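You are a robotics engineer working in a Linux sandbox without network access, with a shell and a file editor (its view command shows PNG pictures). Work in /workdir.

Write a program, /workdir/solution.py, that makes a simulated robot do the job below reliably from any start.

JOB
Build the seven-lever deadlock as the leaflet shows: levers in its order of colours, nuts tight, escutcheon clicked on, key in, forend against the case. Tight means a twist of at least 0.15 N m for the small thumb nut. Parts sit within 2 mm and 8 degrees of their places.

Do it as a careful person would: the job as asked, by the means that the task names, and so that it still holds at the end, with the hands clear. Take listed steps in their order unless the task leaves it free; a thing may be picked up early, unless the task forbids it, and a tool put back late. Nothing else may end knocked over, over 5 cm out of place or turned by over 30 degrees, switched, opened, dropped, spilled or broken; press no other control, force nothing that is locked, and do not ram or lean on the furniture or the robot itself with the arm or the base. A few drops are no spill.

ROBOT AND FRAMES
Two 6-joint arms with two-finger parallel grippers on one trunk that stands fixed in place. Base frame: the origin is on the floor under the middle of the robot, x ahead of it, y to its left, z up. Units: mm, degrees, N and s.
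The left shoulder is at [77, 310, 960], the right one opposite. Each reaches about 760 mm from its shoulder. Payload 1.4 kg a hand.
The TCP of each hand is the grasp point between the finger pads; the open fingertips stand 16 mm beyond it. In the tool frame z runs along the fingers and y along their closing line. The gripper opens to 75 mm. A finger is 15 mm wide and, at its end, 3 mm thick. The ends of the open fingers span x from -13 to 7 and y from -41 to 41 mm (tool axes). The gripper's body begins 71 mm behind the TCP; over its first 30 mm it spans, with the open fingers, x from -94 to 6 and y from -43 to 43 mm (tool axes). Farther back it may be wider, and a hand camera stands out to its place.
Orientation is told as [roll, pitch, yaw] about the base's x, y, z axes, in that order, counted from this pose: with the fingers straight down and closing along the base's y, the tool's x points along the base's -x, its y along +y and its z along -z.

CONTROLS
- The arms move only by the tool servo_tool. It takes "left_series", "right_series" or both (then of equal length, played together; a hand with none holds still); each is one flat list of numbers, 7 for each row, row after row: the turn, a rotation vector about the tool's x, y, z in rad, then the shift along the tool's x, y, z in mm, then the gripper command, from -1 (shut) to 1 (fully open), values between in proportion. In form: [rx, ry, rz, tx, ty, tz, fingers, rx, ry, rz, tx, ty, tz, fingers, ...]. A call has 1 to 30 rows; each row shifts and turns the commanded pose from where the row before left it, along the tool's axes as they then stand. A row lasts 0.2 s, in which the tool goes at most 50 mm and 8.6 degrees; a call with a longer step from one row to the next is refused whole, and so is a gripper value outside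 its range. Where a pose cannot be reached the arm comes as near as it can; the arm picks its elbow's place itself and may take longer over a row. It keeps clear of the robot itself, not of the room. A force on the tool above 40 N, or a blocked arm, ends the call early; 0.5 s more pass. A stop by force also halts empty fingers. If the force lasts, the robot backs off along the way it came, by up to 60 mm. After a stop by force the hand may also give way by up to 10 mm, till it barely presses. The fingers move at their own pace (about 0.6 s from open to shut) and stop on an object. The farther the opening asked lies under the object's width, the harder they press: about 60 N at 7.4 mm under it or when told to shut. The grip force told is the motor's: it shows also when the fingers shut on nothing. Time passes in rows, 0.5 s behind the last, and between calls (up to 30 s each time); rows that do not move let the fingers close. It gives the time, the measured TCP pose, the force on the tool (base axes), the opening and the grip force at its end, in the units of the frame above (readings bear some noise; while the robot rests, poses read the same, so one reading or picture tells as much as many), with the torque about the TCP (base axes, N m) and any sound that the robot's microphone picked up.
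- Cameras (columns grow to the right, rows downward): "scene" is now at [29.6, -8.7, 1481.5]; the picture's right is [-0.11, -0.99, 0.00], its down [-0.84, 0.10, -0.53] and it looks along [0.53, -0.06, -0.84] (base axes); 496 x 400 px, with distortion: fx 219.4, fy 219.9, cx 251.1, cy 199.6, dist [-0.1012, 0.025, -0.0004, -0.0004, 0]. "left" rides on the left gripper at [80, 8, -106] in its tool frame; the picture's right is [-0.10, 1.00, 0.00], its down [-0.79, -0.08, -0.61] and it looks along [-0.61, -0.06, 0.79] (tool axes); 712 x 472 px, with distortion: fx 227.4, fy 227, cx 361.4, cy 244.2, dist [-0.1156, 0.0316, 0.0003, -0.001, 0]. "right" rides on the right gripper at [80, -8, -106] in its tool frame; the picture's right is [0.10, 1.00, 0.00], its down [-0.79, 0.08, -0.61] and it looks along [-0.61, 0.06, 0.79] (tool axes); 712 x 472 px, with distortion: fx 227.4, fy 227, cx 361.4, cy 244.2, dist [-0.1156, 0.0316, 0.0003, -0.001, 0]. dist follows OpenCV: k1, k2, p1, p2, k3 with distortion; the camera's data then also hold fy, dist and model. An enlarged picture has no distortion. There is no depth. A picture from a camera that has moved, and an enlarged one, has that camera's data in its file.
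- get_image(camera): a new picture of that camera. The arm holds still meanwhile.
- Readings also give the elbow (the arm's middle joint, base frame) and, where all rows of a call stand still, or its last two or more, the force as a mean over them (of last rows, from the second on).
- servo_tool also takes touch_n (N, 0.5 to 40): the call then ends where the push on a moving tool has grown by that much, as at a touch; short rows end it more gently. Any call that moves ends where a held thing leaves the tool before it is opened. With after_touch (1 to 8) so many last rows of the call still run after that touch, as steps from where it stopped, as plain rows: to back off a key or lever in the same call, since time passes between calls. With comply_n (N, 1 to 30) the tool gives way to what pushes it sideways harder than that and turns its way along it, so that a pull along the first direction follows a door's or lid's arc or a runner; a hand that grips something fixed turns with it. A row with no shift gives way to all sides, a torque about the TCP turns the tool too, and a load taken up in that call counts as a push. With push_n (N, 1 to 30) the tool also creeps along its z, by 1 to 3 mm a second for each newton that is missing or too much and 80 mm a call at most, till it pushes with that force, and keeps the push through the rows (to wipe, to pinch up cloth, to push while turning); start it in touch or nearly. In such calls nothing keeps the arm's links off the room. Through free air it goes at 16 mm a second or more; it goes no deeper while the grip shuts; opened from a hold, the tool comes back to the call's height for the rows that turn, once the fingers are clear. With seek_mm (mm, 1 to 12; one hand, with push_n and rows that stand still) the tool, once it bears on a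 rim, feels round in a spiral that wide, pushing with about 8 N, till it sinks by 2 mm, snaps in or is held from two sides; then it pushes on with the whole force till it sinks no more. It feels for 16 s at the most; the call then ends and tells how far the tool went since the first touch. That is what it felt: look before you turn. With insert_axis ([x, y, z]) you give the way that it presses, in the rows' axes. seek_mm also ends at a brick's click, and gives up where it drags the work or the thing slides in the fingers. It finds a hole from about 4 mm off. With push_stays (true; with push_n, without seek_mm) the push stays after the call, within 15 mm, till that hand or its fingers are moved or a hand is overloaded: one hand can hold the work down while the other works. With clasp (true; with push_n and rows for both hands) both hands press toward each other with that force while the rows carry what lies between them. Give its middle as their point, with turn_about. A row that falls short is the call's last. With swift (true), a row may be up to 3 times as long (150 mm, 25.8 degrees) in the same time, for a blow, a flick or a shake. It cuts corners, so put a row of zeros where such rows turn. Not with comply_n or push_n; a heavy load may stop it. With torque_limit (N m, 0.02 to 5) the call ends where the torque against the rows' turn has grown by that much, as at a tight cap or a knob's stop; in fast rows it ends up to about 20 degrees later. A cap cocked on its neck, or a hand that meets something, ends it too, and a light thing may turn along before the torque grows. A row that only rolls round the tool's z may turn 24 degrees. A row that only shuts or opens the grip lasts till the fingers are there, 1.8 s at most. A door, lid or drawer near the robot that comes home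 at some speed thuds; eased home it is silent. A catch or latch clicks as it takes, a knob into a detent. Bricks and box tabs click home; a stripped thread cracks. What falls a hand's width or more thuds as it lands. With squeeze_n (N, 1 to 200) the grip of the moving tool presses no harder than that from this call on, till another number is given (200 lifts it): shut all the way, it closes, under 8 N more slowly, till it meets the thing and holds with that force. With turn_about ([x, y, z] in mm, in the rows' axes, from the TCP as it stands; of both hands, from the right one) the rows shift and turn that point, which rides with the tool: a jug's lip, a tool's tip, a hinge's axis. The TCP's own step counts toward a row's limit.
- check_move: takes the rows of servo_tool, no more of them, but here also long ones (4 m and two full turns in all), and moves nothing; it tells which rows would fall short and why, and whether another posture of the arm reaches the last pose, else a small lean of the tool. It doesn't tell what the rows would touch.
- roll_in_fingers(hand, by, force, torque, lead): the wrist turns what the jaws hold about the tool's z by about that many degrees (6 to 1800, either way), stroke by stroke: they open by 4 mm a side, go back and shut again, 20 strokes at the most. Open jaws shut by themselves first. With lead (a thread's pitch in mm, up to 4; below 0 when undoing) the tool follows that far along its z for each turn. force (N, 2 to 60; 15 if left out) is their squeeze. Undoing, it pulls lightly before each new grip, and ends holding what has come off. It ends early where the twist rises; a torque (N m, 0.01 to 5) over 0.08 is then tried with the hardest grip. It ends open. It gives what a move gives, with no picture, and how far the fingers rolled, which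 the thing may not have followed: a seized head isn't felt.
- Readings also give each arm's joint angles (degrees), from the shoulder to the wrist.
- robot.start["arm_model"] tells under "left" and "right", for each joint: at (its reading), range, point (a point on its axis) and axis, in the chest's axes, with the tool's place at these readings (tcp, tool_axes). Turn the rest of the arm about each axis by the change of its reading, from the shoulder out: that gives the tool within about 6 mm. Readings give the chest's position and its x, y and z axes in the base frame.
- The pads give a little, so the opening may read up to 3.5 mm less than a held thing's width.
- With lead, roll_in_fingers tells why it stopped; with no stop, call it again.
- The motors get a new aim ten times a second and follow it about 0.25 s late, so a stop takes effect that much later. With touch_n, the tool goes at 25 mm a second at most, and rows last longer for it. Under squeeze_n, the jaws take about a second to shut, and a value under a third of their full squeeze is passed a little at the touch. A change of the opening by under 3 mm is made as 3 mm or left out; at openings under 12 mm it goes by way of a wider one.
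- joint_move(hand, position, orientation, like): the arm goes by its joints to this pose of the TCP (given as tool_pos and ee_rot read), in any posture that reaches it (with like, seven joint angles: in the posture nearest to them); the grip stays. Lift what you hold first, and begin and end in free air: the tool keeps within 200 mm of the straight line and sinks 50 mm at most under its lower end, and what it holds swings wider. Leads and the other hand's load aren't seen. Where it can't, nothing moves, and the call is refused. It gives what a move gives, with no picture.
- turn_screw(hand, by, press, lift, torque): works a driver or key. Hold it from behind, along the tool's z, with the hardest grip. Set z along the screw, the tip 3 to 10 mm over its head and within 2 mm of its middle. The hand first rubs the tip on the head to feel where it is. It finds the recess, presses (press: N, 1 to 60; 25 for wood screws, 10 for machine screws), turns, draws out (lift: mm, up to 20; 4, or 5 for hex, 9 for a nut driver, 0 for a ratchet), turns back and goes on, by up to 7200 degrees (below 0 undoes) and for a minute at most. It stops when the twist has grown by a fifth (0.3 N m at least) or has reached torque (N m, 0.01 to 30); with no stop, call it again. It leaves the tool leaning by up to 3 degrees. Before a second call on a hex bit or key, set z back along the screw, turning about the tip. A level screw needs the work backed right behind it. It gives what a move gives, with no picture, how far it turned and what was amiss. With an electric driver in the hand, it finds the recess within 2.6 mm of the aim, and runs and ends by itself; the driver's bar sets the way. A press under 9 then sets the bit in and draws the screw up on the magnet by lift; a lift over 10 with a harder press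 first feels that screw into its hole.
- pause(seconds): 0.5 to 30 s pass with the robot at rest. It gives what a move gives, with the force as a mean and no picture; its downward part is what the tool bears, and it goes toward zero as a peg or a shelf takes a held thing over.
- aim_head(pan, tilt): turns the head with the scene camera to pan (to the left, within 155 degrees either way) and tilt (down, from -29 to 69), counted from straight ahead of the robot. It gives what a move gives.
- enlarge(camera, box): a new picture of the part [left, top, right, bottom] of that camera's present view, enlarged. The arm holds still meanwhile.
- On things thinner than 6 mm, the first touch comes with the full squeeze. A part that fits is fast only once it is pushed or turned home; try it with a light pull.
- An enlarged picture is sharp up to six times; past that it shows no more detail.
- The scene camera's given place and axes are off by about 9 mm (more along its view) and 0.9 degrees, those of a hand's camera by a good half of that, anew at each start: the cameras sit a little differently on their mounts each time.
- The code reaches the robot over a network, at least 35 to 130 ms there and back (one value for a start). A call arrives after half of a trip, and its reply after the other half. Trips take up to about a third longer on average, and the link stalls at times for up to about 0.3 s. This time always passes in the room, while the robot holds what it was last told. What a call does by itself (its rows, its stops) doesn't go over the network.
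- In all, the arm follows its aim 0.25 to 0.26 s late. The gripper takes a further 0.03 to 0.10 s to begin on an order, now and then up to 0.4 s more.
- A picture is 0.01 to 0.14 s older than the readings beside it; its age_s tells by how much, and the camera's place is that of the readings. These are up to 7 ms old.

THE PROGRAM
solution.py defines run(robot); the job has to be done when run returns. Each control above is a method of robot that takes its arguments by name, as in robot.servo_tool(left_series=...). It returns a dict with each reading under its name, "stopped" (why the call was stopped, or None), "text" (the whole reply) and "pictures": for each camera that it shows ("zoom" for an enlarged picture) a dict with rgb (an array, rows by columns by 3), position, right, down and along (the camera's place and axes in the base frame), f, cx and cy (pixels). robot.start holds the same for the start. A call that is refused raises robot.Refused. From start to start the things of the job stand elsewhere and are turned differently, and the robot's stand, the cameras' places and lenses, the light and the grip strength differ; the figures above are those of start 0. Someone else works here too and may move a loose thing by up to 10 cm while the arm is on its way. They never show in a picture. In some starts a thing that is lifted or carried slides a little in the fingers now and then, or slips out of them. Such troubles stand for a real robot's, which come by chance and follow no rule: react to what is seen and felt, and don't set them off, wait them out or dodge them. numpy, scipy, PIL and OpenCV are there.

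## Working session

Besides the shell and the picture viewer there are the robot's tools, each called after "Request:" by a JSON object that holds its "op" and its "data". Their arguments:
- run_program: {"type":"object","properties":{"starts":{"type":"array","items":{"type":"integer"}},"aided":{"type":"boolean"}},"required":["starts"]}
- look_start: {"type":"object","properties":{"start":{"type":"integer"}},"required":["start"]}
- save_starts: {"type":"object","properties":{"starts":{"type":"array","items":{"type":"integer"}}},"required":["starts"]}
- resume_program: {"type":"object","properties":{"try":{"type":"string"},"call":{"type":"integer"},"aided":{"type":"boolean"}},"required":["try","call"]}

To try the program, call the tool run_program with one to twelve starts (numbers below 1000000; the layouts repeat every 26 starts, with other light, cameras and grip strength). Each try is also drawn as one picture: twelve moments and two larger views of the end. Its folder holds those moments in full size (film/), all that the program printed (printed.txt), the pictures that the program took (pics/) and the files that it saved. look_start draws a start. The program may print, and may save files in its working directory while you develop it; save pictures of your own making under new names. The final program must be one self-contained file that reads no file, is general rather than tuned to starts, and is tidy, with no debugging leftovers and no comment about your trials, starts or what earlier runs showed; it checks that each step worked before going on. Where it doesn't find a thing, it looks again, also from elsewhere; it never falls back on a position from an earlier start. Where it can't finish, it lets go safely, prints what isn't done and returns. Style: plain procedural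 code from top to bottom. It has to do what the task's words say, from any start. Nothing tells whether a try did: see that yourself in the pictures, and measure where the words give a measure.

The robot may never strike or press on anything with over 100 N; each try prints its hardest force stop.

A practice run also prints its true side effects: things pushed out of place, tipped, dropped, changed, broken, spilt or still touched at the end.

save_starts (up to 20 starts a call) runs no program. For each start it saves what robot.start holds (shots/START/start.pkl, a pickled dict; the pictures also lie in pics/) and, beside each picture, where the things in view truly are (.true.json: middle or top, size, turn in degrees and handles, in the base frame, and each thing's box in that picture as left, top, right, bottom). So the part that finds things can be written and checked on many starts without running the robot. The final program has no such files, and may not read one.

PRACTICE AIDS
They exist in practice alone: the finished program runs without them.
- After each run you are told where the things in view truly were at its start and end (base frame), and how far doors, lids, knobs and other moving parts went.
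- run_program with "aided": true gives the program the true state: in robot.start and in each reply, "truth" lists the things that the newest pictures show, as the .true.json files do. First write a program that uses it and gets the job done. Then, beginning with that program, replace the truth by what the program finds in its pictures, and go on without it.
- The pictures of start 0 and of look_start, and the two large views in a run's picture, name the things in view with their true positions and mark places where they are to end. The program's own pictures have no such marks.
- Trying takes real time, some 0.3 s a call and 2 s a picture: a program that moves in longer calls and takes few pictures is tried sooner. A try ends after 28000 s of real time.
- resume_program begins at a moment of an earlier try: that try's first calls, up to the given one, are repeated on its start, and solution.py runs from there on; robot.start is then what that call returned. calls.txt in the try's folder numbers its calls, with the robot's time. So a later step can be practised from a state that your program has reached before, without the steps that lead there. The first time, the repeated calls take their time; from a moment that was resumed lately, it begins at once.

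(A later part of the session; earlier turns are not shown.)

```bash
cd /workdir/dev; cat look.py
```

```text
from scipy.optimize import least_squares, linear_sum_assignment
from plan import *

# ---------------------------------------------------------------- finding things
# A thing has a kind, a pose, a shape, and a stand (a shape in its frame) while it rests on one.
TOP = flat(500, -10, TABLE)
TOP_HALF = (330, 570)
FINGER_REACH = 1.3    # mm by which the fingers reach beyond their fitted outline
ON_EDGE = ("key", "forend")    # parts that stand on edge, and show only that edge to the hand that holds them
TILTS = [(0, 0), *product([0], (-15, 15, -30, 30)), *product((-22, 22, -42, 42), [0]), *product((-20, 20), repeat=2)]    # of a part that leans on something
KIT = {"case": 1, "key": 1, "forend": 1, "cover": 1, "slide": 1, "lever": 7, "guide": 1, "escutcheon": 1, "nut": 2}


def stitch(pics, f):
    """Joins enlarged pictures of one camera into one."""
    low = np.min([-np.array([p["cx"], p["cy"]]) / p["f"] for p in pics], 0) * f
    high = np.max([(np.array(p["rgb"].shape[1::-1]) - (p["cx"], p["cy"])) / p["f"] for p in pics], 0) * f
    size = tuple(int(n) for n in high - low)
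    total, weight = np.zeros((*size[::-1], 3), np.float32), np.zeros(size[::-1], np.float32)
    for p in pics:
        k = f / p["f"]
        M = np.array([[k, 0, -k * p["cx"] - low[0]], [0, k, -k * p["cy"] - low[1]]])
        fade = np.outer(*[np.minimum(np.arange(n), np.arange(n)[::-1]).clip(0, 20) for n in p["rgb"].shape[:2]])
        fade = cv2.warpAffine(fade.astype(np.float32), M, size) + 1e-4
        total += fade[..., None] * cv2.warpAffine(p["rgb"], M, size, flags=cv2.INTER_CUBIC, borderMode=cv2.BORDER_REPLICATE)
        weight += fade
    return {**pics[0], "rgb": (total / weight[..., None]).round().astype(np.uint8), "f": f, "cx": -low[0], "cy": -low[1]}


def top_view():
    """The whole work top in one sharp view from the scene camera."""
    lens = S.lenses["scene"]
    rim = apply(TOP, [(x * TOP_HALF[0], y * TOP_HALF[1], z) for x in (-1, 1) for y in (-1, 0, 1) for z in (0, 40)])
    uv = np.clip(lens_pixels("scene", apply(inv(S.head), rim)), 0, lens["size"])
    tile = lens["size"] * max(lens["f"] / 1250, 1 / 6)
    low, high = uv.min(0), uv.max(0) - tile
    xs, ys = (np.linspace(a, b, int(np.ceil((b - a) / t / 0.92)) + 1) for a, b, t in zip(low, high, tile))
    pics = [enlarge("scene", np.array([x, y]), np.array([x, y]) + tile) for y in ys for x in xs]
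    return {**make_view(stitch(pics, 1300.0)), "pose": S.head, "name": "scene"}


def lay_flat(C, thing, T, z):
    """The level pose at height z that shows to the camera at C as T (camera frame) does."""
    W = C @ T
    mid = corners(looks(thing), np.eye(4)).mean(0) * (thing.kind != "leaflet")
    origin, seen = C[:3, 3], apply(W, mid)
    level = pose(R=W[:3, :3]) if thing.kind == "leaflet" else flat(yaw=yaw_of(W))
    return shifted(level, origin + (seen - origin) * (z + mid[2] - origin[2]) / (seen[2] - origin[2]) - apply(level, mid))


def face_colour(view, T, spots):
    """The median log colour at spots of a face with pose T (camera frame)."""
    uv = np.clip(np.round(pixels(view, apply(T, spots))).astype(int), 0, view["size"] - 1)
    return np.log(np.median(view["rgb"][uv[:, 1], uv[:, 0]], 0) + 8.0)


def lever_colour(view, lever):
    """A lever's colour in a view of the scene camera, from the part of it that the robot does not hide."""
    spots = np.array([(x, y, LEVER) for x in (-18, -15, -12, -8, -4, 0, 24, 27) for y in (-5, -2, 2, 5)])
    C = inv(view["pose"])
    shown = ~hidden(apply(C, apply(lever.pose, spots) - (6, 0, 0)), apply(C, ROBOT["quads"]))
    return face_colour(view, C @ lever.pose, spots[shown] if shown.any() else spots[:4])


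def colour_gaps(some, others):
    d = np.array(some)[:, None] - np.array(others)
    light = d.mean(2, keepdims=True)
    return ((d - light) ** 2).sum(2) + 0.2 * light[..., 0] ** 2


def overlap(a, b):
    """Whether two things would take the same room on the top."""
    hulls = [cv2.convexHull(corners(t.shape, t.pose)[:, :2].astype(np.float32)) for t in (a, b)]
    return cv2.intersectConvexConvex(*hulls)[0] > 0.25 * min(cv2.contourArea(h) for h in hulls)


def sightings(view, kind, centre, half, count):
    """Things of a kind that may lie in the view as they were laid out, within half of centre, each with its score."""
    C = inv(view["pose"])
    height, stand = STANDS.get(kind, (0.0, None))
    yaw, turn = (0, 0) if kind == "nut" else (-90, 30) if kind == "case" else (-90, 90) if stand and kind != "lever" else (0, 180)
    found = []
    for guess in scan(view, placed(MARKS[kind], flat(yaw=yaw)), C @ flat(*centre[:2], TABLE + height), half, turn, count=count):
        thing = SimpleNamespace(kind=kind, shape=SHAPES[kind], stand=stand, built=kind == "case", sure=False, perched=False, missed=[])
        shape = stand if kind == "cover" else looks(thing)
        thing.seen, thing.score = search(view, shape, guess @ flat(yaw=yaw), 4, 0, (0.7, 0.7, 3, 5, 5, 6), apply(C, ROBOT["quads"]), 1)
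        thing.pose = thing.home = lay_flat(view["pose"], thing, thing.seen, TABLE + height)
        found.append(thing)
    return found


def pick_out(view, found, count, known):
    """The best of the sightings that are neither hidden by known things nor in their place."""
    chosen = []
    for thing in sorted(found, key=lambda t: -t.score):
        if len(chosen) == count or thing.score < 0.5:
            break
        middle = apply(thing.seen, corners(thing.shape, np.eye(4)).mean(0, keepdims=True))
        behind = thing.kind != "case" and hidden(middle, screens(view, known + chosen))[0]
        if not behind and not any(overlap(thing, other) for other in known + chosen if other.kind != "leaflet"):
            chosen.append(thing)
    return chosen


def screens(view, things):
    """The faces of the things, of the empty stands, of the robot and of the hands that are out, in the view's frame."""
    quads = [shape["quads"] for shape in (ROBOT, *S.stands)] + [apply(t.pose, looks(t)["quads"]) for t in things]
    quads += [apply(hand(side), fingers(S.now[side + "_opening"])["quads"]) for side in (S.working, S.watching) if side]
    if S.working not in (view["name"], None):
        quads.append(apply(hand(S.working), BODY["quads"]))
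    return apply(inv(view["pose"]), np.concatenate(quads))


def add_missing(view, centre, half):
    """Seeks the parts that are still missing between the known things in a view."""
    bare = blanked(view, screens(view, S.things))
    for kind, count in KIT.items():
        if len(of_kind(kind)) < count:
            S.things += pick_out(view, sightings(bare, kind, centre, half, 15), count - len(of_kind(kind)), S.things)


def survey():
    """Finds the leaflet, the case and all parts."""
    view = top_view()
    for kind, count in KIT.items():
        found = sightings(view, kind, TOP[:3, 3], TOP_HALF, 10 + 3 * count)
        S.things += pick_out(view, found, count, S.things)
    add_missing(view, TOP[:3, 3], TOP_HALF)
    return view


def find_sheet(view):
    """The pose (camera frame) and score of the bright four-cornered sheet that has the leaflet's panels."""
    grey = cv2.GaussianBlur(view["rgb"].min(2), (0, 0), 0.7)
    K = np.array([[view["f"], 0, view["c"][0]], [0, view["f"], view["c"][1]], [0, 0, 1]])
    fits = [(np.eye(4), 0.0)]
    for level in range(60, 250, 8):
        for contour in cv2.findContours(np.uint8(grey > level), cv2.RETR_EXTERNAL, cv2.CHAIN_APPROX_SIMPLE)[0]:
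            hull = cv2.convexHull(contour, clockwise=True)
            quad = cv2.approxPolyDP(hull, 0.02 * cv2.arcLength(hull, True), True)[:, 0].astype(float)
            if len(quad) == 4 and cv2.contourArea(hull) > 0.04 * view["f"] ** 2:
                quad = np.roll(quad, -np.argmax(quad[:, 1] - quad[:, 0]), 0)
                _, turn, shift = cv2.solvePnP(np.c_[SHEET, np.zeros(4)], quad, K, None, flags=cv2.SOLVEPNP_SQPNP)
                T = pose(shift.ravel(), rot(np.degrees(turn.ravel())))
                fits.append(refine(view, SHAPES["leaflet"], T, T, (5, 5, 5, 20, 20, 30), reaches=(3, 2, 1.5, 1)))
    return max(fits, key=lambda fit: fit[1])


def read_leaflet():
    """Finds the leaflet, and gives the colours that it shows for the seven levers, first to last."""
    region = [(x, y, z) for x in (450, 1050) for y in (-480, 480) for z in (TABLE, TABLE + 320)]
    for least in (0.3, 0.5):
        view = look("scene", np.array(region))
        T, score = find_sheet(view)
        if score < least:
            return None
        region = corners(SHAPES["leaflet"], view["pose"] @ T, 25)
    leaflet = SimpleNamespace(kind="leaflet", shape=SHAPES["leaflet"], stand=None, built=False, seen=T)
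    leaflet.pose = lay_flat(view["pose"], leaflet, T, TABLE)
    S.things.append(leaflet)
    lever = np.array([(32.5 + k, 51.5 - 0.33 * k + d, 0) for k in range(-4, 3) for d in (-1, 0, 1)])
    return [face_colour(view, T, lever + (PANEL_X + PANEL_W * (k % 6), PANEL_Y + PANEL_H * (2 - k // 6), 0)) for k in range(2, 9)]


def find_fingers(side):
    """Finds where the hand's camera sits, from its picture of the fingers."""
    arm = S.arms[side]
    poses = []
    for opening in (75, 45):
        shape = fingers(set_jaws(side, opening))
        view = look(side, apply(hand(side), [(x, y, z) for x in (-35, 15) for y in (-58, 58) for z in (-25, 25)]))
        fits = [search(view, shape, inv(arm.mount) @ flat(z=z), 25, 0, (0.4, 0.4, 0.4, 4, 4, 4)) for z in range(-15, 16, 5)]
        poses.append(max(fits, key=lambda fit: fit[1]))
    if min(score for _, score in poses) < 0.4:
        return False
    arm.mount = flat(z=-FINGER_REACH) @ inv(blend(poses[0][0], poses[1][0], 0.5))
    return True


def viewpoints(side, point, maps, distance=100.0):
    """Joint angles at which the hand's camera has the point in view from well above."""
    found = []
    for yaw in range(-120, 121, 20):
        for lean in (0, -20, -40):
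            T = tool_pose(point, yaw, lean) @ flat(-15 + 0.7 * lean, 0, -distance)
            q = inverse(side, T)
            if joint_room(q) > 8 and hand_room(maps, T, 75, "wide") > 35:
                found.append(q)
    return found


def look_round(point, radius):
    """A hand camera's view of the top within radius of the point, or None where no hand can have one."""
    maps = height_maps()
    for distance in (1.2 * radius, 1.2 * radius + 60, 1.2 * radius + 120):
        aim = np.array([np.clip(point[0], 250, 700), point[1], TABLE + 20])
        options = [(side, q) for side in SIGN for q in viewpoints(side, aim, maps, distance)]
        if options:
            cameras = [(forward(side, q) @ S.arms[side].mount)[:3, 3] for side, q in options]
            costs = [np.linalg.norm(C[:2] - (max(point[0], 230), point[1])) + 60 * (side != S.working) for C, (side, _) in zip(cameras, options)]
            side, q = options[int(np.argmin(costs))]
            S.arms[side].opening = 75.0
            travel(side, forward(side, q), 25)
            return look(side, corners(block(-radius, radius, -radius, radius, 0, 30), flat(*point[:2], TABLE)))
    return None


def adjust(sights, mounts, head):
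    """Fits the joints' offsets, the cameras' poses and the landmarks' places to all sights of the landmarks."""
    marks = list({id(thing): thing for _, _, thing, _ in sights}.values())
    start = [t.pose for t in marks]

    def unpack(x):
        for k, (side, arm) in enumerate(S.arms.items()):
            arm.offset = arm.usual = x[9 * k:9 * k + 6]
            arm.mount = pose(R=rot(x[9 * k + 6:9 * k + 9])) @ mounts[side]
        S.head = head @ pose(x[21:24], rot(x[18:21]))
        for thing, T, (dx, dy, yaw) in zip(marks, start, x[24:].reshape(-1, 3)):
            thing.pose = T @ flat(dx, dy, 0, yaw)

    def errors(x):
        unpack(x)
        out = [x[:24] / np.r_[np.tile([0.7] + [1.5] * 5 + [0.4] * 3, 2), [0.6] * 3, 5, 5, 9]]
        for name, q, thing, seen in sights:
            C = S.head if name == "scene" else forward(name, q + S.arms[name].offset) @ S.arms[name].mount
            a, b = (corners(looks(thing), T) for T in (seen, inv(C) @ thing.pose))
            miss = (a[:, :2] / a[:, 2:] - b[:, :2] / b[:, 2:]) * a[:, 2].mean() / 1.5
            out.append(miss.ravel() / (1 + (miss ** 2).mean() / 4) ** 0.25)
        return np.concatenate(out)

    fit = least_squares(errors, np.zeros(24 + 3 * len(marks)), method="lm")
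    return errors(fit.x)


def calibration_tour(side):
    """Things to look at with a hand, each with the joint angles for it: the case from three sides, and parts far apart."""
    case, maps, tour = of_kind("case")[0], height_maps(), []
    options = viewpoints(side, apply(case.pose, (0, 0, 40)), maps)
    for _ in range(min(3, len(options))):
        tour.append((case, max(options, key=lambda q: min([np.linalg.norm(q - seen) for _, seen in tour], default=-abs(q[5])))))
    parts = [(t, viewpoints(side, t.pose[:3, 3], maps)) for t in of_kind("lever", "key", "slide") if t.pose[1, 3] * SIGN[side] > -100]
    parts = [(t, min(options, key=lambda q: abs(q[5]))) for t, options in parts if options]
    for _ in range(min(2, len(parts))):
        tour.append(max(parts, key=lambda part: min([gap(part[0].pose, t.pose)[0] for t, _ in tour], default=0)))
    return tour


def match(shot):
    """The pose (camera frame) in which a shot's thing shows, or None."""
    side, thing = shot.side, shot.thing
    C = inv(forward(side, shot.q + S.arms[side].offset) @ S.arms[side].mount)
    tilts = [(0, 0, 0)] + [(a, b, 0) for a in (-4, 4) for b in (-4, 4)] * (thing.kind == "case")
    for tilt in tilts:
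        for z in (0, -14, 14, -28, 28)[:5 if thing.kind == "case" else 3]:
            guess = C @ thing.pose @ pose((0, 0, z), rot(tilt))
            seen, score = search(shot.view, looks(thing), guess, 26 if thing.kind == "lever" else 50, 8, (3, 3, 3, 8, 8, 10), shot.hide, 2)
            if score > 0.52:
                return seen
    return None


def calibrate():
    """Looks at the case and some parts with each hand, to learn where the hands and the scene camera truly are."""
    case = of_kind("case")[0]
    mounts, head = {side: arm.mount for side, arm in S.arms.items()}, S.head
    sights, unmatched = [("scene", None, case, case.seen)], []

    def add_sight(shot):
        seen = match(shot)
        note("sight", shot.side, shot.thing, seen is not None)
        if seen is not None:
            sights.extend([("scene", None, shot.thing, shot.thing.seen)] * (shot.thing is not case) + [(shot.side, shot.q, shot.thing, seen)])
            adjust(sights, mounts, head)
            for thing in S.things:
                if not any(thing is sight[2] for sight in sights):
                    thing.pose = lay_flat(S.head, thing, thing.seen, thing.pose[2, 3])
        return seen is not None

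    for side in S.arms:
        for thing, q in calibration_tour(side):
            travel(side, forward(side, q), 35)
            view = look(side, corners(looks(thing), thing.pose, (45, 45, 0)))
            shot = SimpleNamespace(side=side, q=read_joints(side), thing=thing, view=view, hide=screens(view, []))
< truncated lines 284-313 >
...ects where a hand's view of a thing was taken from, by the lock, a stand or a part on one near the point; False where none shows."""
    shapes = [placed(lock_shape(), of_kind("case")[0].pose), *[shape for shape in S.stands if len(shape["ends"])]]
    shapes += [placed(looks(t), t.pose) for t in S.things if t.stand is not None and t is not thing]
    marks = [(shape, pose(corners(shape, np.eye(4)).mean(0))) for shape in shapes]
    hide = screens(view, [])
    for shape, F in sorted(marks, key=lambda mark: np.linalg.norm(mark[1][:2, 3] - point[:2]))[:3]:
        shape, guess = placed(shape, inv(F)), inv(view["pose"]) @ F
        if shown_share(view, shape, guess, hide) > 0.6:
            fits = [search(view, shape, guess @ flat(z=z), 14, 0, (1, 1, 2, 6, 6, 6), hide, 2) for z in (-7, 0, 7)]
            T, score = max(fits, key=lambda fit: fit[1])
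            note("bearings", score, inv(guess) @ T)
            if score > 0.5:
                view["pose"] = shifted(view["pose"], (F - view["pose"] @ T)[:3, 3])
                place_hand(view["name"], view["pose"] @ inv(S.arms[view["name"]].mount))
                return True
    return False


def float_of(thing, T, play):
    """How far a part that seems to be perched at T is above what it lies on, within play."""
    return np.clip(headroom(height_maps(thing)["tight"], apply(T, surface(thing.shape["quads"], 2.0))), -play, play)


def locate(side, thing):
    """Measures a loose thing's pose with a hand's camera; False where it is not there."""
    rest, sway = rest_of(thing), 5 if thing.perched else 0.5
    shape, L, spread = placed(looks(thing), rest), thing.pose @ inv(rest), (sway, sway, 4, 6, 6, 3)
    halves = (0, 180) if not thing.sure and thing.kind in ("guide", "escutcheon", "forend", "cover", "key") else (0,)
    for radius, turn, heights in ((9, 10, (0,)), (24, 20, (-7, 0, 7))):
        view = look(side, corners(shape, L, np.r_[1, 1, 0] * (40 if thing.perched else radius + 3)))
        play = 2 if thing.perched and take_bearings(view, thing, L[:3, 3]) else 10
        C, hide = inv(view["pose"]), screens(view, near(L[:3, 3], thing))
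        turn *= thing.kind != "nut" or abs(rest[2, 2]) < 0.5
        fits = [max((search(view, shape, C @ L @ flat(z=z, yaw=yaw), radius, turn, spread, hide) for z in heights), key=lambda fit: fit[1])
                for yaw in halves]
        T, score = fits[int(fits[-1][1] > fits[0][1] + 0.1 * (thing.stand is not None))]
        note("locate", thing, [f[1] for f in fits], inv(L) @ view["pose"] @ T)
        if score > least_score(thing):
            break
    else:
        return False
    if thing.kind == "lever" and not thing.sure:
        shapes = [lever_shape(cut) for cut in range(len(BELLIES))]
        (T, _), thing.shape = max(((refine(view, s, T, T, spread, hide, (2.5, 1.5, 1)), s) for s in shapes), key=lambda fit: fit[0][1])
    W = view["pose"] @ T
    if thing.perched:
        error = float_of(thing, W @ rest, play)
    else:
        W, error = flat(*W[:3, 3], yaw_of(W)), W[2, 3] - L[2, 3]
    place_hand(side, shifted(hand(side), (0, 0, -error)))
    thing.pose, thing.sure = shifted(W, (0, 0, -error)) @ rest, True
    return True


def search_views(last):
    """Views in which to look for a lost thing, each with the middle and half size of what it shows."""
    if last is not None:
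        yield look_round(last, 90), last, 80
        park()
        yield top_view(), TOP[:3, 3], TOP_HALF
    spots = [np.array([x, y, TABLE]) for x in (230, 400, 570, 720) for y in range(-425, 426, 170)]
    for spot in spots if last is None else sorted(spots, key=lambda spot: np.linalg.norm(spot - last)):
        yield look_round(spot, 110), spot, 100


def find_missing():
    """Looks with the hands for the parts that the scene camera does not show."""
    views = search_views(None)
    while missing := [kind for kind, count in KIT.items() if len(of_kind(kind)) < count]:
        view, centre, half = next(views, (None, None, None))
        if centre is None:
            raise Stuck(f"the {missing[0]} is nowhere to be seen")
        if view:
            add_missing(view, centre, half)


def lying_fits(view, thing, centre, half, tilts, guesses=()):
    """The poses in which a loose part may lie within half of centre, on the top or perched on something, the likeliest first."""
    C, top, own = inv(view["pose"]), height_maps(thing)["tight"], surface(thing.shape["quads"], 3.0)
    twins, leaflet = [C @ t.pose for t in of_kind(thing.kind) if t is not thing], of_kind("leaflet")[0]
    hide = np.concatenate([screens(view, []), 0.2 * apply(C @ leaflet.pose, block(-218, 218, -3, 305, -1, 0)["quads"])])
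    around = centre + np.mgrid[-1:1:41j, -1:1:41j, 0:1].reshape(3, -1).T * np.r_[np.ones(2) * half + 30, 0]
    highest = min(heights_at(top, around).max(), TABLE + RIM + COVER)

    def misleads(W):
        """Whether the pose is that of another part of the kind, or shows a lever edge on, like any straight edge."""
        T = C @ W
        alike = [other for other in twins if thing.kind == "nut" or abs(T[:3, 0] @ other[:3, 0]) > 0.98]
        edge_on = thing.kind == "lever" and abs(T[:3, 2] @ T[:3, 3]) < 0.25 * np.linalg.norm(T[:3, 3])
        return edge_on or any(np.linalg.norm(T[:3, 3] * other[2, 3] / T[2, 3] - other[:3, 3]) < 6 for other in alike)

    def covered(W):
        return np.mean(heights_at(top, apply(W, own)) > TABLE)

    def fit(W, rest, may_perch=True):
        shape, L = placed(looks(thing), rest), C @ W @ inv(rest)
        for perched in {covered(W) > 0, covered(W) > 0.4} & {False, may_perch}:
            sway = 12 if perched else 1
            T, score = refine(view, shape, L, L, (sway, sway, 5, 5, 5, 6), hide)
            P, shown = view["pose"] @ T, len(outline(view, shape, T, hide)[0])
            borne = abs(headroom(top, apply(P @ rest, own))) < 11 if perched else abs(P[2, 3] - TABLE) < 11 and tilt_of(P) < 6
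            if borne and score > least_score(thing) and shown_share(view, shape, T, hide) > 0.5 and not misleads(P @ rest):
                even = 1 if thing.kind == "cover" else evenness(view, shape, T, screens(view, near(P[:3, 3], thing)))
                worth = (score - 0.2 - 0.03 * perched) * np.sqrt(even * shown * T[2, 3] / view["f"])
                if even > 0.4 and weakest_share(view, shape, T, hide) > 0.55 * score:
                    fits.append(SimpleNamespace(pose=P @ rest, score=score, perched=perched, worth=worth))

    fits = []
    for W, z in product(guesses, (-5, 0, 5)):
        rest = rest_of(SimpleNamespace(kind=thing.kind, pose=W))
        for T in scan(view, placed(looks(thing), rest), C @ W @ inv(rest) @ flat(z=z), 12, 6, hide, 2):
            fit(view["pose"] @ T @ rest, rest)
    rests = RESTS[thing.kind][thing.kind == "key":None if thing.sure or thing.kind != "lever" else 1]
    bare = blanked(view, screens(view, [t for t in S.things if t is not thing]))
    for rest in rests:
        for T in scan(bare, placed(looks(thing), rest), C @ flat(*centre[:2], TABLE), half, 180):
            fit(view["pose"] @ T @ rest, rest, False)
    for rest, tilt in product(rests, tilts):
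        Q, may_perch = pose(R=rot((*tilt, 0))) @ rest, thing.kind == "lever" or is_squat(thing, rest)
        for height in np.arange(TABLE + 8 * any(tilt), highest + 8 if may_perch else TABLE + 1, 20 if any(tilt) else 17):
            poses = [view["pose"] @ T @ Q for T in scan(view, placed(looks(thing), Q), C @ flat(*centre[:2], height), half, 180, count=12)]
            poses = [W for W in poses if abs(headroom(top, apply(W, own))) < 14 or height == TABLE and covered(W) < 0.4]
            for W in [W for W in poses if not misleads(W)][:3]:
                fit(W, rest, may_perch)
    return sorted(fits, key=lambda found: -found.worth)


def look_closely(thing, T):
    """A close view of a part that may lie at T, from another side than the last view; None where no hand can have one."""
    maps, spots, options = height_maps(), apply(T, surface(thing.shape["quads"], 5.0)), []
    middle, other_eye = middle_of(thing, T), eye(S.working or "scene")[:3, 3]
    quads = np.concatenate([shape["quads"] for shape in (ROBOT, *S.stands, *[placed(looks(t), t.pose) for t in near(middle, thing)])])
    for side, distance in product(SIGN, (55, 90, 220)):
        for q in viewpoints(side, middle, maps, distance):
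            C = forward(side, q) @ S.arms[side].mount
            P = apply(inv(C), spots)
            P = P[~hidden(P, apply(inv(C), quads))]
            if len(P) > 3 and trunk_cost(side, forward(side, q), 75) < np.inf:
                a, b = (v / np.linalg.norm(v) for v in (C[:3, 3] - middle, other_eye - middle))
                area = cv2.contourArea(cv2.convexHull(np.float32(P[:, :2] / P[:, 2:])))
                options.append((area * min(0.3 + np.linalg.norm(a - b), 0.8) * (1 + (side == S.working)), side, q))
    if not options:
        return None
    _, side, q = max(options, key=lambda option: option[0])
    S.arms[side].opening = 75.0
    travel(side, forward(side, q), 25)
    return look(side, corners(thing.shape, T, 30))


def confirm(thing, found):
    """Looks closely whether a lost part lies as it was found, and takes its pose where it does."""
    view, middle = look_closely(thing, found.pose), middle_of(thing, found.pose)
    if view is None:
        return False
    play = 2 if take_bearings(view, thing, middle) else 10
    fits = lying_fits(view, thing, middle, 20, TILTS[:1], [found.pose])
    if (fits or [found])[0].perched:
        fits = sorted(fits + lying_fits(view, thing, middle, 20, TILTS[1:]), key=lambda fit: -fit.worth)
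    note("confirm", thing, found.pose, [(f.score, f.worth, f.pose) for f in fits[:2]])
    agreed = fits and max(gap(fits[0].pose, found.pose)) < 12
    if not fits or max(fits[0].score - 0.05, agreed * (fits[0].score + found.score) / 2) < least_score(thing) + 0.04:
        return False
    thing.pose, thing.perched, thing.missed = fits[0].pose, fits[0].perched, []
    if thing.perched:
        thing.pose = shifted(thing.pose, (0, 0, -float_of(thing, thing.pose, play)))
    else:
        put_level(thing)
    return True


def put_level(thing):
    """Takes it that a part lies level on the bare top."""
    L = thing.pose @ inv(rest_of(thing))
    thing.pose, thing.perched, thing.missed = flat(*L[:2, 3], TABLE, yaw_of(L)) @ rest_of(thing), False, []


def find_again(thing):
    """Looks for a part that is not where it was: round that place, on the whole top, then everywhere from close by."""
    last, tried = middle_of(thing), []
    if thing.stand is not None:
        S.stands.append(placed(thing.stand, thing.pose))
        thing.home, thing.stand = thing.pose, None

    def tries_left(found):
        return 1 + (found.score > least_score(thing) + 0.2) - sum(np.linalg.norm(middle_of(thing, found.pose) - p) < 12 for p in tried)

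    for view, centre, half in search_views(last):
        if view and view["name"] != "scene":
            take_bearings(view, thing, centre)
        for tilts, least in ((TILTS[:1], least_score(thing) + 0.1), (TILTS, 0)) if view else ():
            fits = lying_fits(view, thing, centre, half, tilts, [thing.home, thing.pose])
            note("lying", thing, [(f.score, f.worth, f.pose) for f in fits[:3]])
            for _ in range(2):
                fits = [found for found in fits if found.score > least and tries_left(found) > 0]
                if fits:
                    if confirm(thing, fits[0]):
                        note("found again", thing, thing.pose, thing.perched)
                        return
                    tried.append(middle_of(thing, fits[0].pose))
    raise Stuck(f"the {thing.kind} is nowhere to be seen")


def held_pose():
    return hand(S.working) @ S.in_hand


def lock_shape():
    """The case with all that is built into it and shows, in the case's frame."""
    frame = inv(of_kind("case")[0].pose)
    return join(*[placed(t.shape, frame @ t.pose) for t in S.things if t.built and t.kind != "cover"])


def look_at_lock(side, seated=None):
    """Finds where the hand truly is from a picture of the lock; gives the view, or None where the lock does not show."""
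    case = of_kind("case")[0]
    points = corners(SHAPES["case"], case.pose, (4, -8, 0))
    if S.held or seated:
        points = np.vstack([points, corners(S.held.shape, held_pose(), 6) if S.held else corners(seated.shape, seated.seat, 3)])
    view = look(side, points)
    hide = screens(view, [t for t in near(case.pose[:3, 3]) if not t.built])
    if S.held:
        hide = np.concatenate([hide, apply(inv(view["pose"]) @ held_pose(), looks(S.held)["quads"])])
    guess, shape, spread = inv(view["pose"]) @ case.pose, lock_shape(), (0.3, 0.3, 0.6, 4, 4, 3)
    T, score = max(refine(view, shape, guess, guess, spread, hide), search(view, shape, guess, 6, 0, spread, hide, 1), key=lambda fit: fit[1])
    for z in (0, -9, 9):
        if score < 0.42:
            T, score = max((T, score), search(view, shape, guess @ flat(z=z), 22, 3, (1.5, 1.5, 2, 6, 6, 6), hide), key=lambda fit: fit[1])
    note("lock", score, inv(guess) @ T)
    if score < 0.36:
        return None
    view["pose"] = case.pose @ inv(T)
    place_hand(side, view["pose"] @ inv(S.arms[side].mount))
    return view


def find_in_hand(views):
    """Measures how the held part sits in the fingers, where it may have slid; False where it does not show well enough."""
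    guess, shape, H = held_pose(), looks(S.held), hand(S.working)
    sights = [(view, inv(view["pose"]), screens(view, near(H[:3, 3]))) for view in views]
    turns = S.held.kind != "nut"
    spread = (1.5, 1.5, 1.5 if turns else 0.01, 2, 2, 2)

    def best(starts):
        return max((refine_in(sights, shape, P, P, spread) for P in starts), key=lambda fit: fit[1], default=(guess, 0.0))

    def scanned(P, radius, turn, count):
        view, C, hide = sights[0]
        return [] if S.held.kind in ON_EDGE else [view["pose"] @ T for T in scan(view, shape, C @ P, radius, turn * turns, hide, count)]

    T, score = best([guess])
    slid = [shifted(guess, 4 * H[:3, :3] @ (np.cos(a), 0, np.sin(a))) for a in np.arange(8) * np.pi / 4]
    other = best(slid + scanned(guess, 4, 4, 2))
    T, score = other if other[1] > score + 0.03 else (T, score)
    if score < (0.3 if S.held.kind == "cover" else 0.5):
        rolls = range(-12, 13, 6) if S.held.kind == "key" and S.width > 20 else (0,)
        swings = [rot((0, tilt, 0) + roll * S.in_hand[:3, 0]) for tilt in range(-21, 22, 7) for roll in rolls]
        tilted = [H @ pose((0, 0, 12 + z), swing) @ flat(z=-12) @ S.in_hand for swing in swings for z in (-3, 0, 3)]
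        other = best([Q for P in tilted for Q in scanned(P, 7, 6, 1) or [P]])
        T, score = other if other[1] > score + 0.1 else (T, score)
    note("in hand", S.held, score, inv(guess) @ T)
    if score > 0.33:
        S.in_hand = inv(H) @ T
    return score > 0.33
```

```bash
cd /workdir/dev; cat job.py harness.py lg.sh sm.py f1.py
```

```text
from fit import *

# ---------------------------------------------------------------- the job


def begin(robot):
    S.robot, S.now = robot, dict(robot.start)
    S.things, S.stands, S.clicks = [], [], 0
    S.held = S.in_hand = S.working = S.watching = None
    pictures = robot.start["pictures"]
    S.lenses = {name: {"f": p["f"], "cx": p["cx"], "cy": p["cy"], "dist": p["dist"], "size": np.array(p["rgb"].shape[1::-1], float)}
                for name, p in pictures.items()}
    S.arms = {side: SimpleNamespace(offset=np.zeros(6), usual=np.zeros(6), sag=np.zeros(6), way=np.zeros(6), opening=75.0, lost=False,
                                    mount=inv(read_pose(S.now, side)) @ camera_pose(pictures[side])) for side in SIGN}
    for side in SIGN:
        anchor(side)
    for side in sorted(SIGN, key=lambda side: -S.now[side + "_tool_pos"][1] * SIGN[side]):
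        S.working = side
        park()


def prepare():
    """Reads the leaflet, finds all things and learns the errors of the arms and cameras."""
    for pan, tilt in ((0, 56), (0, 48), (12, 52), (-12, 52)):
        command("aim_head", pan=pan, tilt=tilt)
        S.head, S.things = camera_pose(command("get_image", camera="scene")["pictures"]["scene"]), []
        S.colours = read_leaflet()
        view = survey()
        if S.colours and of_kind("case"):
            break
    else:
        raise Stuck("the leaflet or the case is nowhere to be seen")
    for side, sign in SIGN.items():
        places = [(110, -60 * sign, 0), (50, -160 * sign, 30)]
        while not find_fingers(side):
            if not places:
                raise Stuck(f"the {side} hand's camera does not show the fingers")
            travel(side, shifted(PARK[side], places.pop()), 35)
    calibrate()
    find_missing()
    S.ground = cv2.convexHull(np.float32(np.concatenate([corners(looks(t), t.pose)[:, :2] for t in S.things])))
    for lever in of_kind("lever"):
        lever.colour = lever_colour({**view, "pose": S.head}, lever)


def build_order():
    """The parts in the leaflet's order, each with its seat in the lock's frame and how far from the seat it comes free."""
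    levers = of_kind("lever")
    order = linear_sum_assignment(colour_gaps(S.colours, [lever.colour for lever in levers]))[1]
    steps = [(of_kind("guide")[0], flat(*POCKET, FLOOR), 3.0), (of_kind("slide")[0], flat(13.5, PIVOT[1], FLOOR), PIVOT_TOP - FLOOR)]
    for k, i in enumerate(order):
        z = FLOOR + TAIL + k * LEVER
        steps.append((levers[i], flat(PIVOT[0] + 23, PIVOT[1], z), PIVOT_TOP - z))
    steps.append((of_kind("cover")[0], flat(z=RIM), STUD_TOP - RIM))
    steps += [(nut, flat(*stud, RIM + COVER), STUD_TOP - RIM - COVER) for nut, stud in zip(of_kind("nut"), STUDS)]
    steps.append((of_kind("escutcheon")[0], flat(*POCKET, RIM + COVER - 4), 4.1))
    steps.append((of_kind("key")[0], flat(POCKET[0], POCKET[1] + 3.45, FLOOR), RIM + COVER + 8 - FLOOR))
    steps.append((of_kind("forend")[0], flat(52, 0, 18.1), 17.0))
    for thing, seat, clear in steps:
        thing.seat, thing.clear = of_kind("case")[0].pose @ seat, clear
    return [thing for thing, _, _ in steps]


def give_up(why, undone):
    """Tells what is not done, lays down what is held and takes the hands away."""
    print(f"Stopped: {why}. Not done: {undone}.")
    try:
        if S.held:
            set_down(S.working)
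        park()
    except (Stuck, Slipped, S.robot.Refused):
        print("The hands could not be taken clear.")


def run(robot):
    to_do = None
    try:
        begin(robot)
        prepare()
        to_do = build_order()
        note("ORDER", to_do)
        while to_do:
            install(to_do[0])
            if to_do[0].kind == "nut":
                note("SAVE", "nut")
                tighten(to_do[0])
            note("SAVE", to_do[0].kind)
            to_do.pop(0)
        park()
        print("The deadlock is built.")
    except (Stuck, robot.Refused) as why:
        give_up(why, "the whole job" if to_do is None else ", ".join(thing.kind for thing in to_do) or "taking the hands clear")
import sys,pickle,time,traceback,os,json; sys.path.insert(0,'/workdir/dev')
import numpy as np, cv2
import full as F
from full import S
np.set_printoptions(precision=1,suppress=True,linewidth=200)
H=dict(calls=0,n=0,view=None,depth=0); LOG=open('log.txt','w'); os.makedirs('v',exist_ok=True); T0=time.time()
def fmt(x):
    if isinstance(x,np.ndarray) and x.shape==(4,4): return f"[{x[0,3]:.1f} {x[1,3]:.1f} {x[2,3]:.1f}|{' '.join(f'{a:.1f}' for a in F.rotvec(x[:3,:3]))}]"
    if isinstance(x,(float,np.floating)): return f'{x:.2f}'
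    if hasattr(x,'kind'): return x.kind
    if isinstance(x,(tuple,list)): return '('+' '.join(fmt(a) for a in x[:8])+')'
    if isinstance(x,dict): return '{}'
    return str(x)
def note(*a):
    if a[0]=='ORDER': S.order=list(a[1]); return save('ready')
    if a[0]=='SAVE': return save(a[1])
    print(f"{H['calls']} {S.now['time_s']:.0f}s v{H['n']}",*[fmt(x) for x in a],file=LOG,flush=True)
F.note=note
def overlay(view,shape,T,screens,im,col):
    X,al=F.edge_points(shape,*F.outline(view,shape,T,screens,step=4))
    if not len(X): return
    P,uv,n=F.project_edges(view,T,X,al); off,w=F.nearest_edges(view,uv,n,1.0)
    for p,ww in zip(uv,w): cv2.circle(im,(int(p[0]*16),int(p[1]*16)),12,col if ww>0.3 else (255,0,0),-1,cv2.LINE_AA,4)
PEND=[]
def flush(keep=0):
    while len(PEND)>keep: flush1(PEND.pop(0))
def flush1(v):
    im=(255*(v['rgb']/255.)**.7).astype(np.uint8)
    fits=v.get('fits',{})
    if v['name']=='scene' and v['size'][0]>1000:
        for t in S.things: overlay(v,t.shape,F.inv(v['pose'])@t.pose if t.kind!='leaflet' else t.seen,None,im,(0,255,255))
    else:
        for k,(sh,T,scr,s) in enumerate(fits.values()):
            overlay(v,sh,T,scr,im,[(0,255,255),(255,255,0),(255,0,255)][k%3]); cv2.putText(im,f'{s:.2f}',(80+50*k,14),0,.5,(255,255,0),1)
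    cv2.imwrite(f"v/{v['n']}.jpg",im[...,::-1])
    pickle.dump({**{k:v[k] for k in('f','c','pose','name','hand','opening')},'png':cv2.imencode('.jpg',v['rgb'],[1,97])[1],'fits':[(len(sh['ends']),T,s) for sh,T,scr,s in fits.values()],'held':v['held']},open(f"v/{v['n']}.pkl",'wb'))
def viewer(f):
    def g(*a,**k):
        flush(1); v=f(*a,**k); H['n']+=1; v['n']=H['n']; PEND.append(v); s=v['name']
        v['hand']=F.hand(s) if s!='scene' else None; v['opening']=S.now.get(s+'_opening'); v['held']=S.held and S.held.kind; return v
    return g
F.look=viewer(F.look); F.top_view=viewer(F.top_view)
_refine=F.refine_in
def refine(sights,shape,T,*a,**k):
    T,s=_refine(sights,shape,T,*a,**k); key=len(shape['ends'])
    for view,C,screens in sights:
        d=view.setdefault('fits',{})
        if key not in d or s>d[key][3]: d[key]=(shape,C@T,screens,s)
    return T,s
F.refine_in=refine
_command=F.command
def command(control,**a):
    H['calls']+=1; r=_command(control,**a)
    ex=[l for l in r['text'].split('\n') if not l.startswith(('left_','right_','chest','head','time','stops so far','stopped in')) and 'allow a turn' not in l and l.strip()]
    if r.get('stopped') or (ex and control not in('enlarge','get_image')): note('!',control,str(r.get('stopped'))[:110],' / '.join(ex)[:300])
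    return r
F.command=command
def save(name):
    d={k:v for k,v in vars(S).items() if k!='robot'}; d['now']={k:v for k,v in S.now.items() if k not in('pictures','truth')}
    pickle.dump((d,H['calls'],H['n']),open(f"cp_{H['calls']}.pkl",'wb')); note('CHECKPOINT',name,f'real {time.time()-T0:.0f}')
def load(robot,path):
    d,H['calls'],H['n']=pickle.load(open(path,'rb')); vars(S).update(d); S.robot=robot; S.now.update(robot.start); vars(S).setdefault('watching',None)
    for a in S.arms.values(): a.aim=np.r_[a.aim,np.zeros(6)][:12]
    for t in S.things:
        if t.kind!='lever': t.shape=F.SHAPES[t.kind]
        vars(t).setdefault('perched',False); vars(t).setdefault('home',t.pose)
        if t.stand is not None: t.stand=F.STANDS[t.kind][1]
    if not hasattr(S,'ground'): S.ground=cv2.convexHull(np.float32(np.concatenate([F.corners(F.looks(t),t.pose)[:,:2] for t in S.things]+[s['quads'].reshape(-1,3)[:,:2] for s in S.stands])))
def guard(f):
    def run(robot):
        try: f(robot)
        except Exception: print(traceback.format_exc()[-900:]); LOG.write(traceback.format_exc())
        flush(); LOG.flush()
    return run
GL=[]
_glide=F.glide
def glide(side,goals,free=True,extra=0.0):
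    arm=S.arms[side]; q0=F.joints(side); a0=arm.aim.copy(); r=_glide(side,goals,free,extra); q1=F.joints(side)
    with open('glide.txt','a') as f, np.printoptions(precision=2,floatmode='fixed',sign=' '):
        print(H['calls'],side[0],len(goals),'F' if free else 'C','q',q1.round(),'sag',arm.sag.round(1),'err',q1-goals[-1],'lag',arm.aim[:6]-F.read_joints(side),'mm',(F.hand(side)-F.forward(side,goals[-1]))[:3,3].round(1),'f',np.array(S.now[side+'_wrist_force']).round(0),file=f)
    return r
F.glide=glide
def photo(n=3,sides=('left','right'),dist=60):
    case=F.of_kind('case')[0]
    for side in sides:
        maps=F.height_maps(); opts=F.viewpoints(side,F.apply(case.pose,(0,0,40)),maps,dist); vis=[]
        for _ in range(min(n,len(opts))):
            sp=[min([np.linalg.norm(q-v) for v in vis],default=-abs(q[5])) for q in opts]; vis.append(opts[int(np.argmax(sp))])
            S.arms[side].opening=75; F.travel(side,F.forward(side,vis[-1]),20); F.look_at_lock(side)
def nutyaw(): return [t["yaw"] for t in S.now.get("truth") or [] if "nut" in t["name"] and t["centre"][2] > 780]
F.nutyaw=nutyaw
_plan=F.plan_for
def plan_for(t,fine=False):
    H['plans']=H.get('plans',0)+(not fine)
    if H['plans']>H.get('most',999): raise F.Stuck('plan limit')
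    return _plan(t,fine)
F.plan_for=plan_for
def go_on(path,count=99):
    def run(robot):
        H['most']=8*count; load(robot,path); to_do=[t for t in S.order if not t.built][:count]
        try:
            for t in to_do:
                F.install(t)
                if t.kind=='nut': save('nut'); F.tighten(t)
                save(t.kind)
            F.park()
        except F.Stuck as e: F.give_up(e,'rest')
    return guard(run)
#!/bin/bash
# lg.sh RUN [grep -v pattern]
f=$(ls -d /workdir/runs/*${1/_/_start})/log.txt
grep -vE "${2:- lock | in hand }" $f | cut -d' ' -f1,3- | cut -c1-${3:-130}
import sys,glob,re
# sm.py RUN [starts]: one line a part
for r in sorted(glob.glob(f'/workdir/runs/{int(sys.argv[1]):03d}_start*')):
    if len(sys.argv)>2 and r.split('start')[-1] not in sys.argv[2:]: continue
    print('==',r.split('/')[-1],end=''); cur=None; cnt={}
    def fl():
        global cnt
        if cnt: print(' '+' '.join(f'{k}{v}' for k,v in cnt.items()),end=''); cnt={}
    for l in open(r+'/log.txt'):
        w=l.split()
        if len(w)<4 or not w[0].isdigit():
            if 'Error' in l or 'Stuck' in l or 'Refused' in l or 'full.py' in l: fl(); print('\n   '+l.strip()[-110:],end='')
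            continue
        k=w[3]; rest=' '.join(w[4:])
        if k=='plan': fl(); print(f"\n{w[0]:>3} {w[2]} {w[4][:3]} {w[5][0]}{'' if w[-1]=='None' else ' STAGE'}",end='')
        elif k=='locate': s=re.findall(r'\(([^)]*)\)',rest)[0]; print(' L'+s.replace('0.','.').replace(' ','/'),end='')
        elif k in('peck','sink','height','nip','run'): cnt[k[0]]=cnt.get(k[0],0)+1
        elif k=='seated': fl(); print(' ='+' '.join(w[5:]).replace('0.','.'),end='')
        elif k in('lock','in','at','gripped','CHECKPOINT','before','nut','pressed','stroke','press','poke','poked','let','sight'): pass
        else: fl(); print(f" <{w[0]} {k} {rest[:90]}>",end='')
    fl(); print()
import sys,time,cv2
from q1 import *
from full import *
def view_of(d,n):
    v=vw(d,n); rgb=cv2.imdecode(v['png'],1); P=v['pose']
    return {**F.make_view(dict(rgb=rgb,f=v['f'],cx=v['c'][0],cy=v['c'][1],position=P[:3,3],right=P[:3,0],down=P[:3,1],along=P[:3,2])),'name':v['name'],'hand':v['hand'],'opening':v['opening']}
CASES=[('35_4',66,20,4,(351,-172,760)),('35_4',88,23,5,(230,-80,750)),('35_4',121,29,15,(309,167,750)),('35_4',157,36,14,(414,-129,746)),('35_4',167,38,2,(296,-9,752)),
('35_15',62,19,'cover',(366,-115,751)),('35_15',118,31,'nut',(476,163,745)),('35_15',152,37,'escutcheon',None),('35_15',163,39,'key',(314,12,743)),('35_15',179,41,'forend',(425,-234,742)),
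('34_14',161,52,None,(441,140,753)),('34_6',350,89,None,None),('34_19',588,144,None,(552,-205,746)),('34_6',207,58,None,(454,105,758)),('34_6',265,70,None,(562,254,759))]
def load(c):
    run,call,n,k,tr=c; d=ld(run,call); S.watching=None; S.held=None; view=view_of(d,n)
    t=S.things[k] if isinstance(k,int) else of_kind(k)[0] if k else [t for t in S.order if not t.built][0]
    if t.stand is not None: S.stands.append(placed(t.stand,t.pose)); t.stand=None
    S.working=view['name']; F.place_hand(view['name'],view['hand']); S.now[view['name']+'_opening']=view['opening']
    tr=np.array(tr,float) if tr else t.pose[:3,3] if k else of_kind('case')[0].pose[:3,3]+(20,-34,50)
    return view,t,tr
def draw(view,items):
    im=(255*(view['rgb']/255.)**.7).astype(np.uint8)
    for (shape,T),col in zip(items,[(0,255,255),(255,0,255),(255,0,0)]):
        X,_=edge_points(shape,*outline(view,shape,T,None,step=4))
        for p in pixels(view,apply(T,X)): cv2.circle(im,(int(p[0]*16),int(p[1]*16)),14,col,-1,cv2.LINE_AA,4)
    return im[...,::-1]
if __name__=='__main__':
    ims=[]
    for c in CASES:
        view,t,tr=load(c); t0=time.time(); C=inv(view['pose']); hide=screens(view,[]); top=height_maps(t)['tight']; out=[]
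        centre=tr+(20,-15,0)
        for i,Q in enumerate(RESTS[t.kind]):
            shape=placed(looks(t),Q)
            for h in (0,16,32,48):
                for g in scan(view,shape,C@flat(*centre[:2],TABLE+h),70,180,hide,4):
                    T,s=refine(view,shape,g,g,(10,10,5,5,5,8),hide)
                    n=len(outline(view,shape,T,hide)[0]); W=view['pose']@T@Q
                    out.append((s,n,i,h,np.linalg.norm(corners(t.shape,W).mean(0)-tr),tilt_of(view['pose']@T),headroom(top,apply(W,surface(t.shape['quads'],4))),T@Q))
        out.sort(key=lambda o:-o[0]); print(c[:3],t.kind,f'{time.time()-t0:.1f}s')
        good=[o for o in out if o[4]<12][:3]; bad=[o for o in out if o[4]>=12][:3]
        for nm,l in(('  ok ',good),('  bad',bad)): print(nm,' | '.join('s%.2f n%d r%d h%d d%.0f t%.0f hr%.0f'%o[:7] for o in l))
        ims.append(cv2.resize(draw(view,[(t.shape,l[0][-1]) for l in (good,bad) if l]),(498,330),interpolation=cv2.INTER_AREA))
    cv2.imwrite('/workdir/pics/m.png',np.vstack([np.hstack(ims[i:i+3]) for i in range(0,15,3)]))
```

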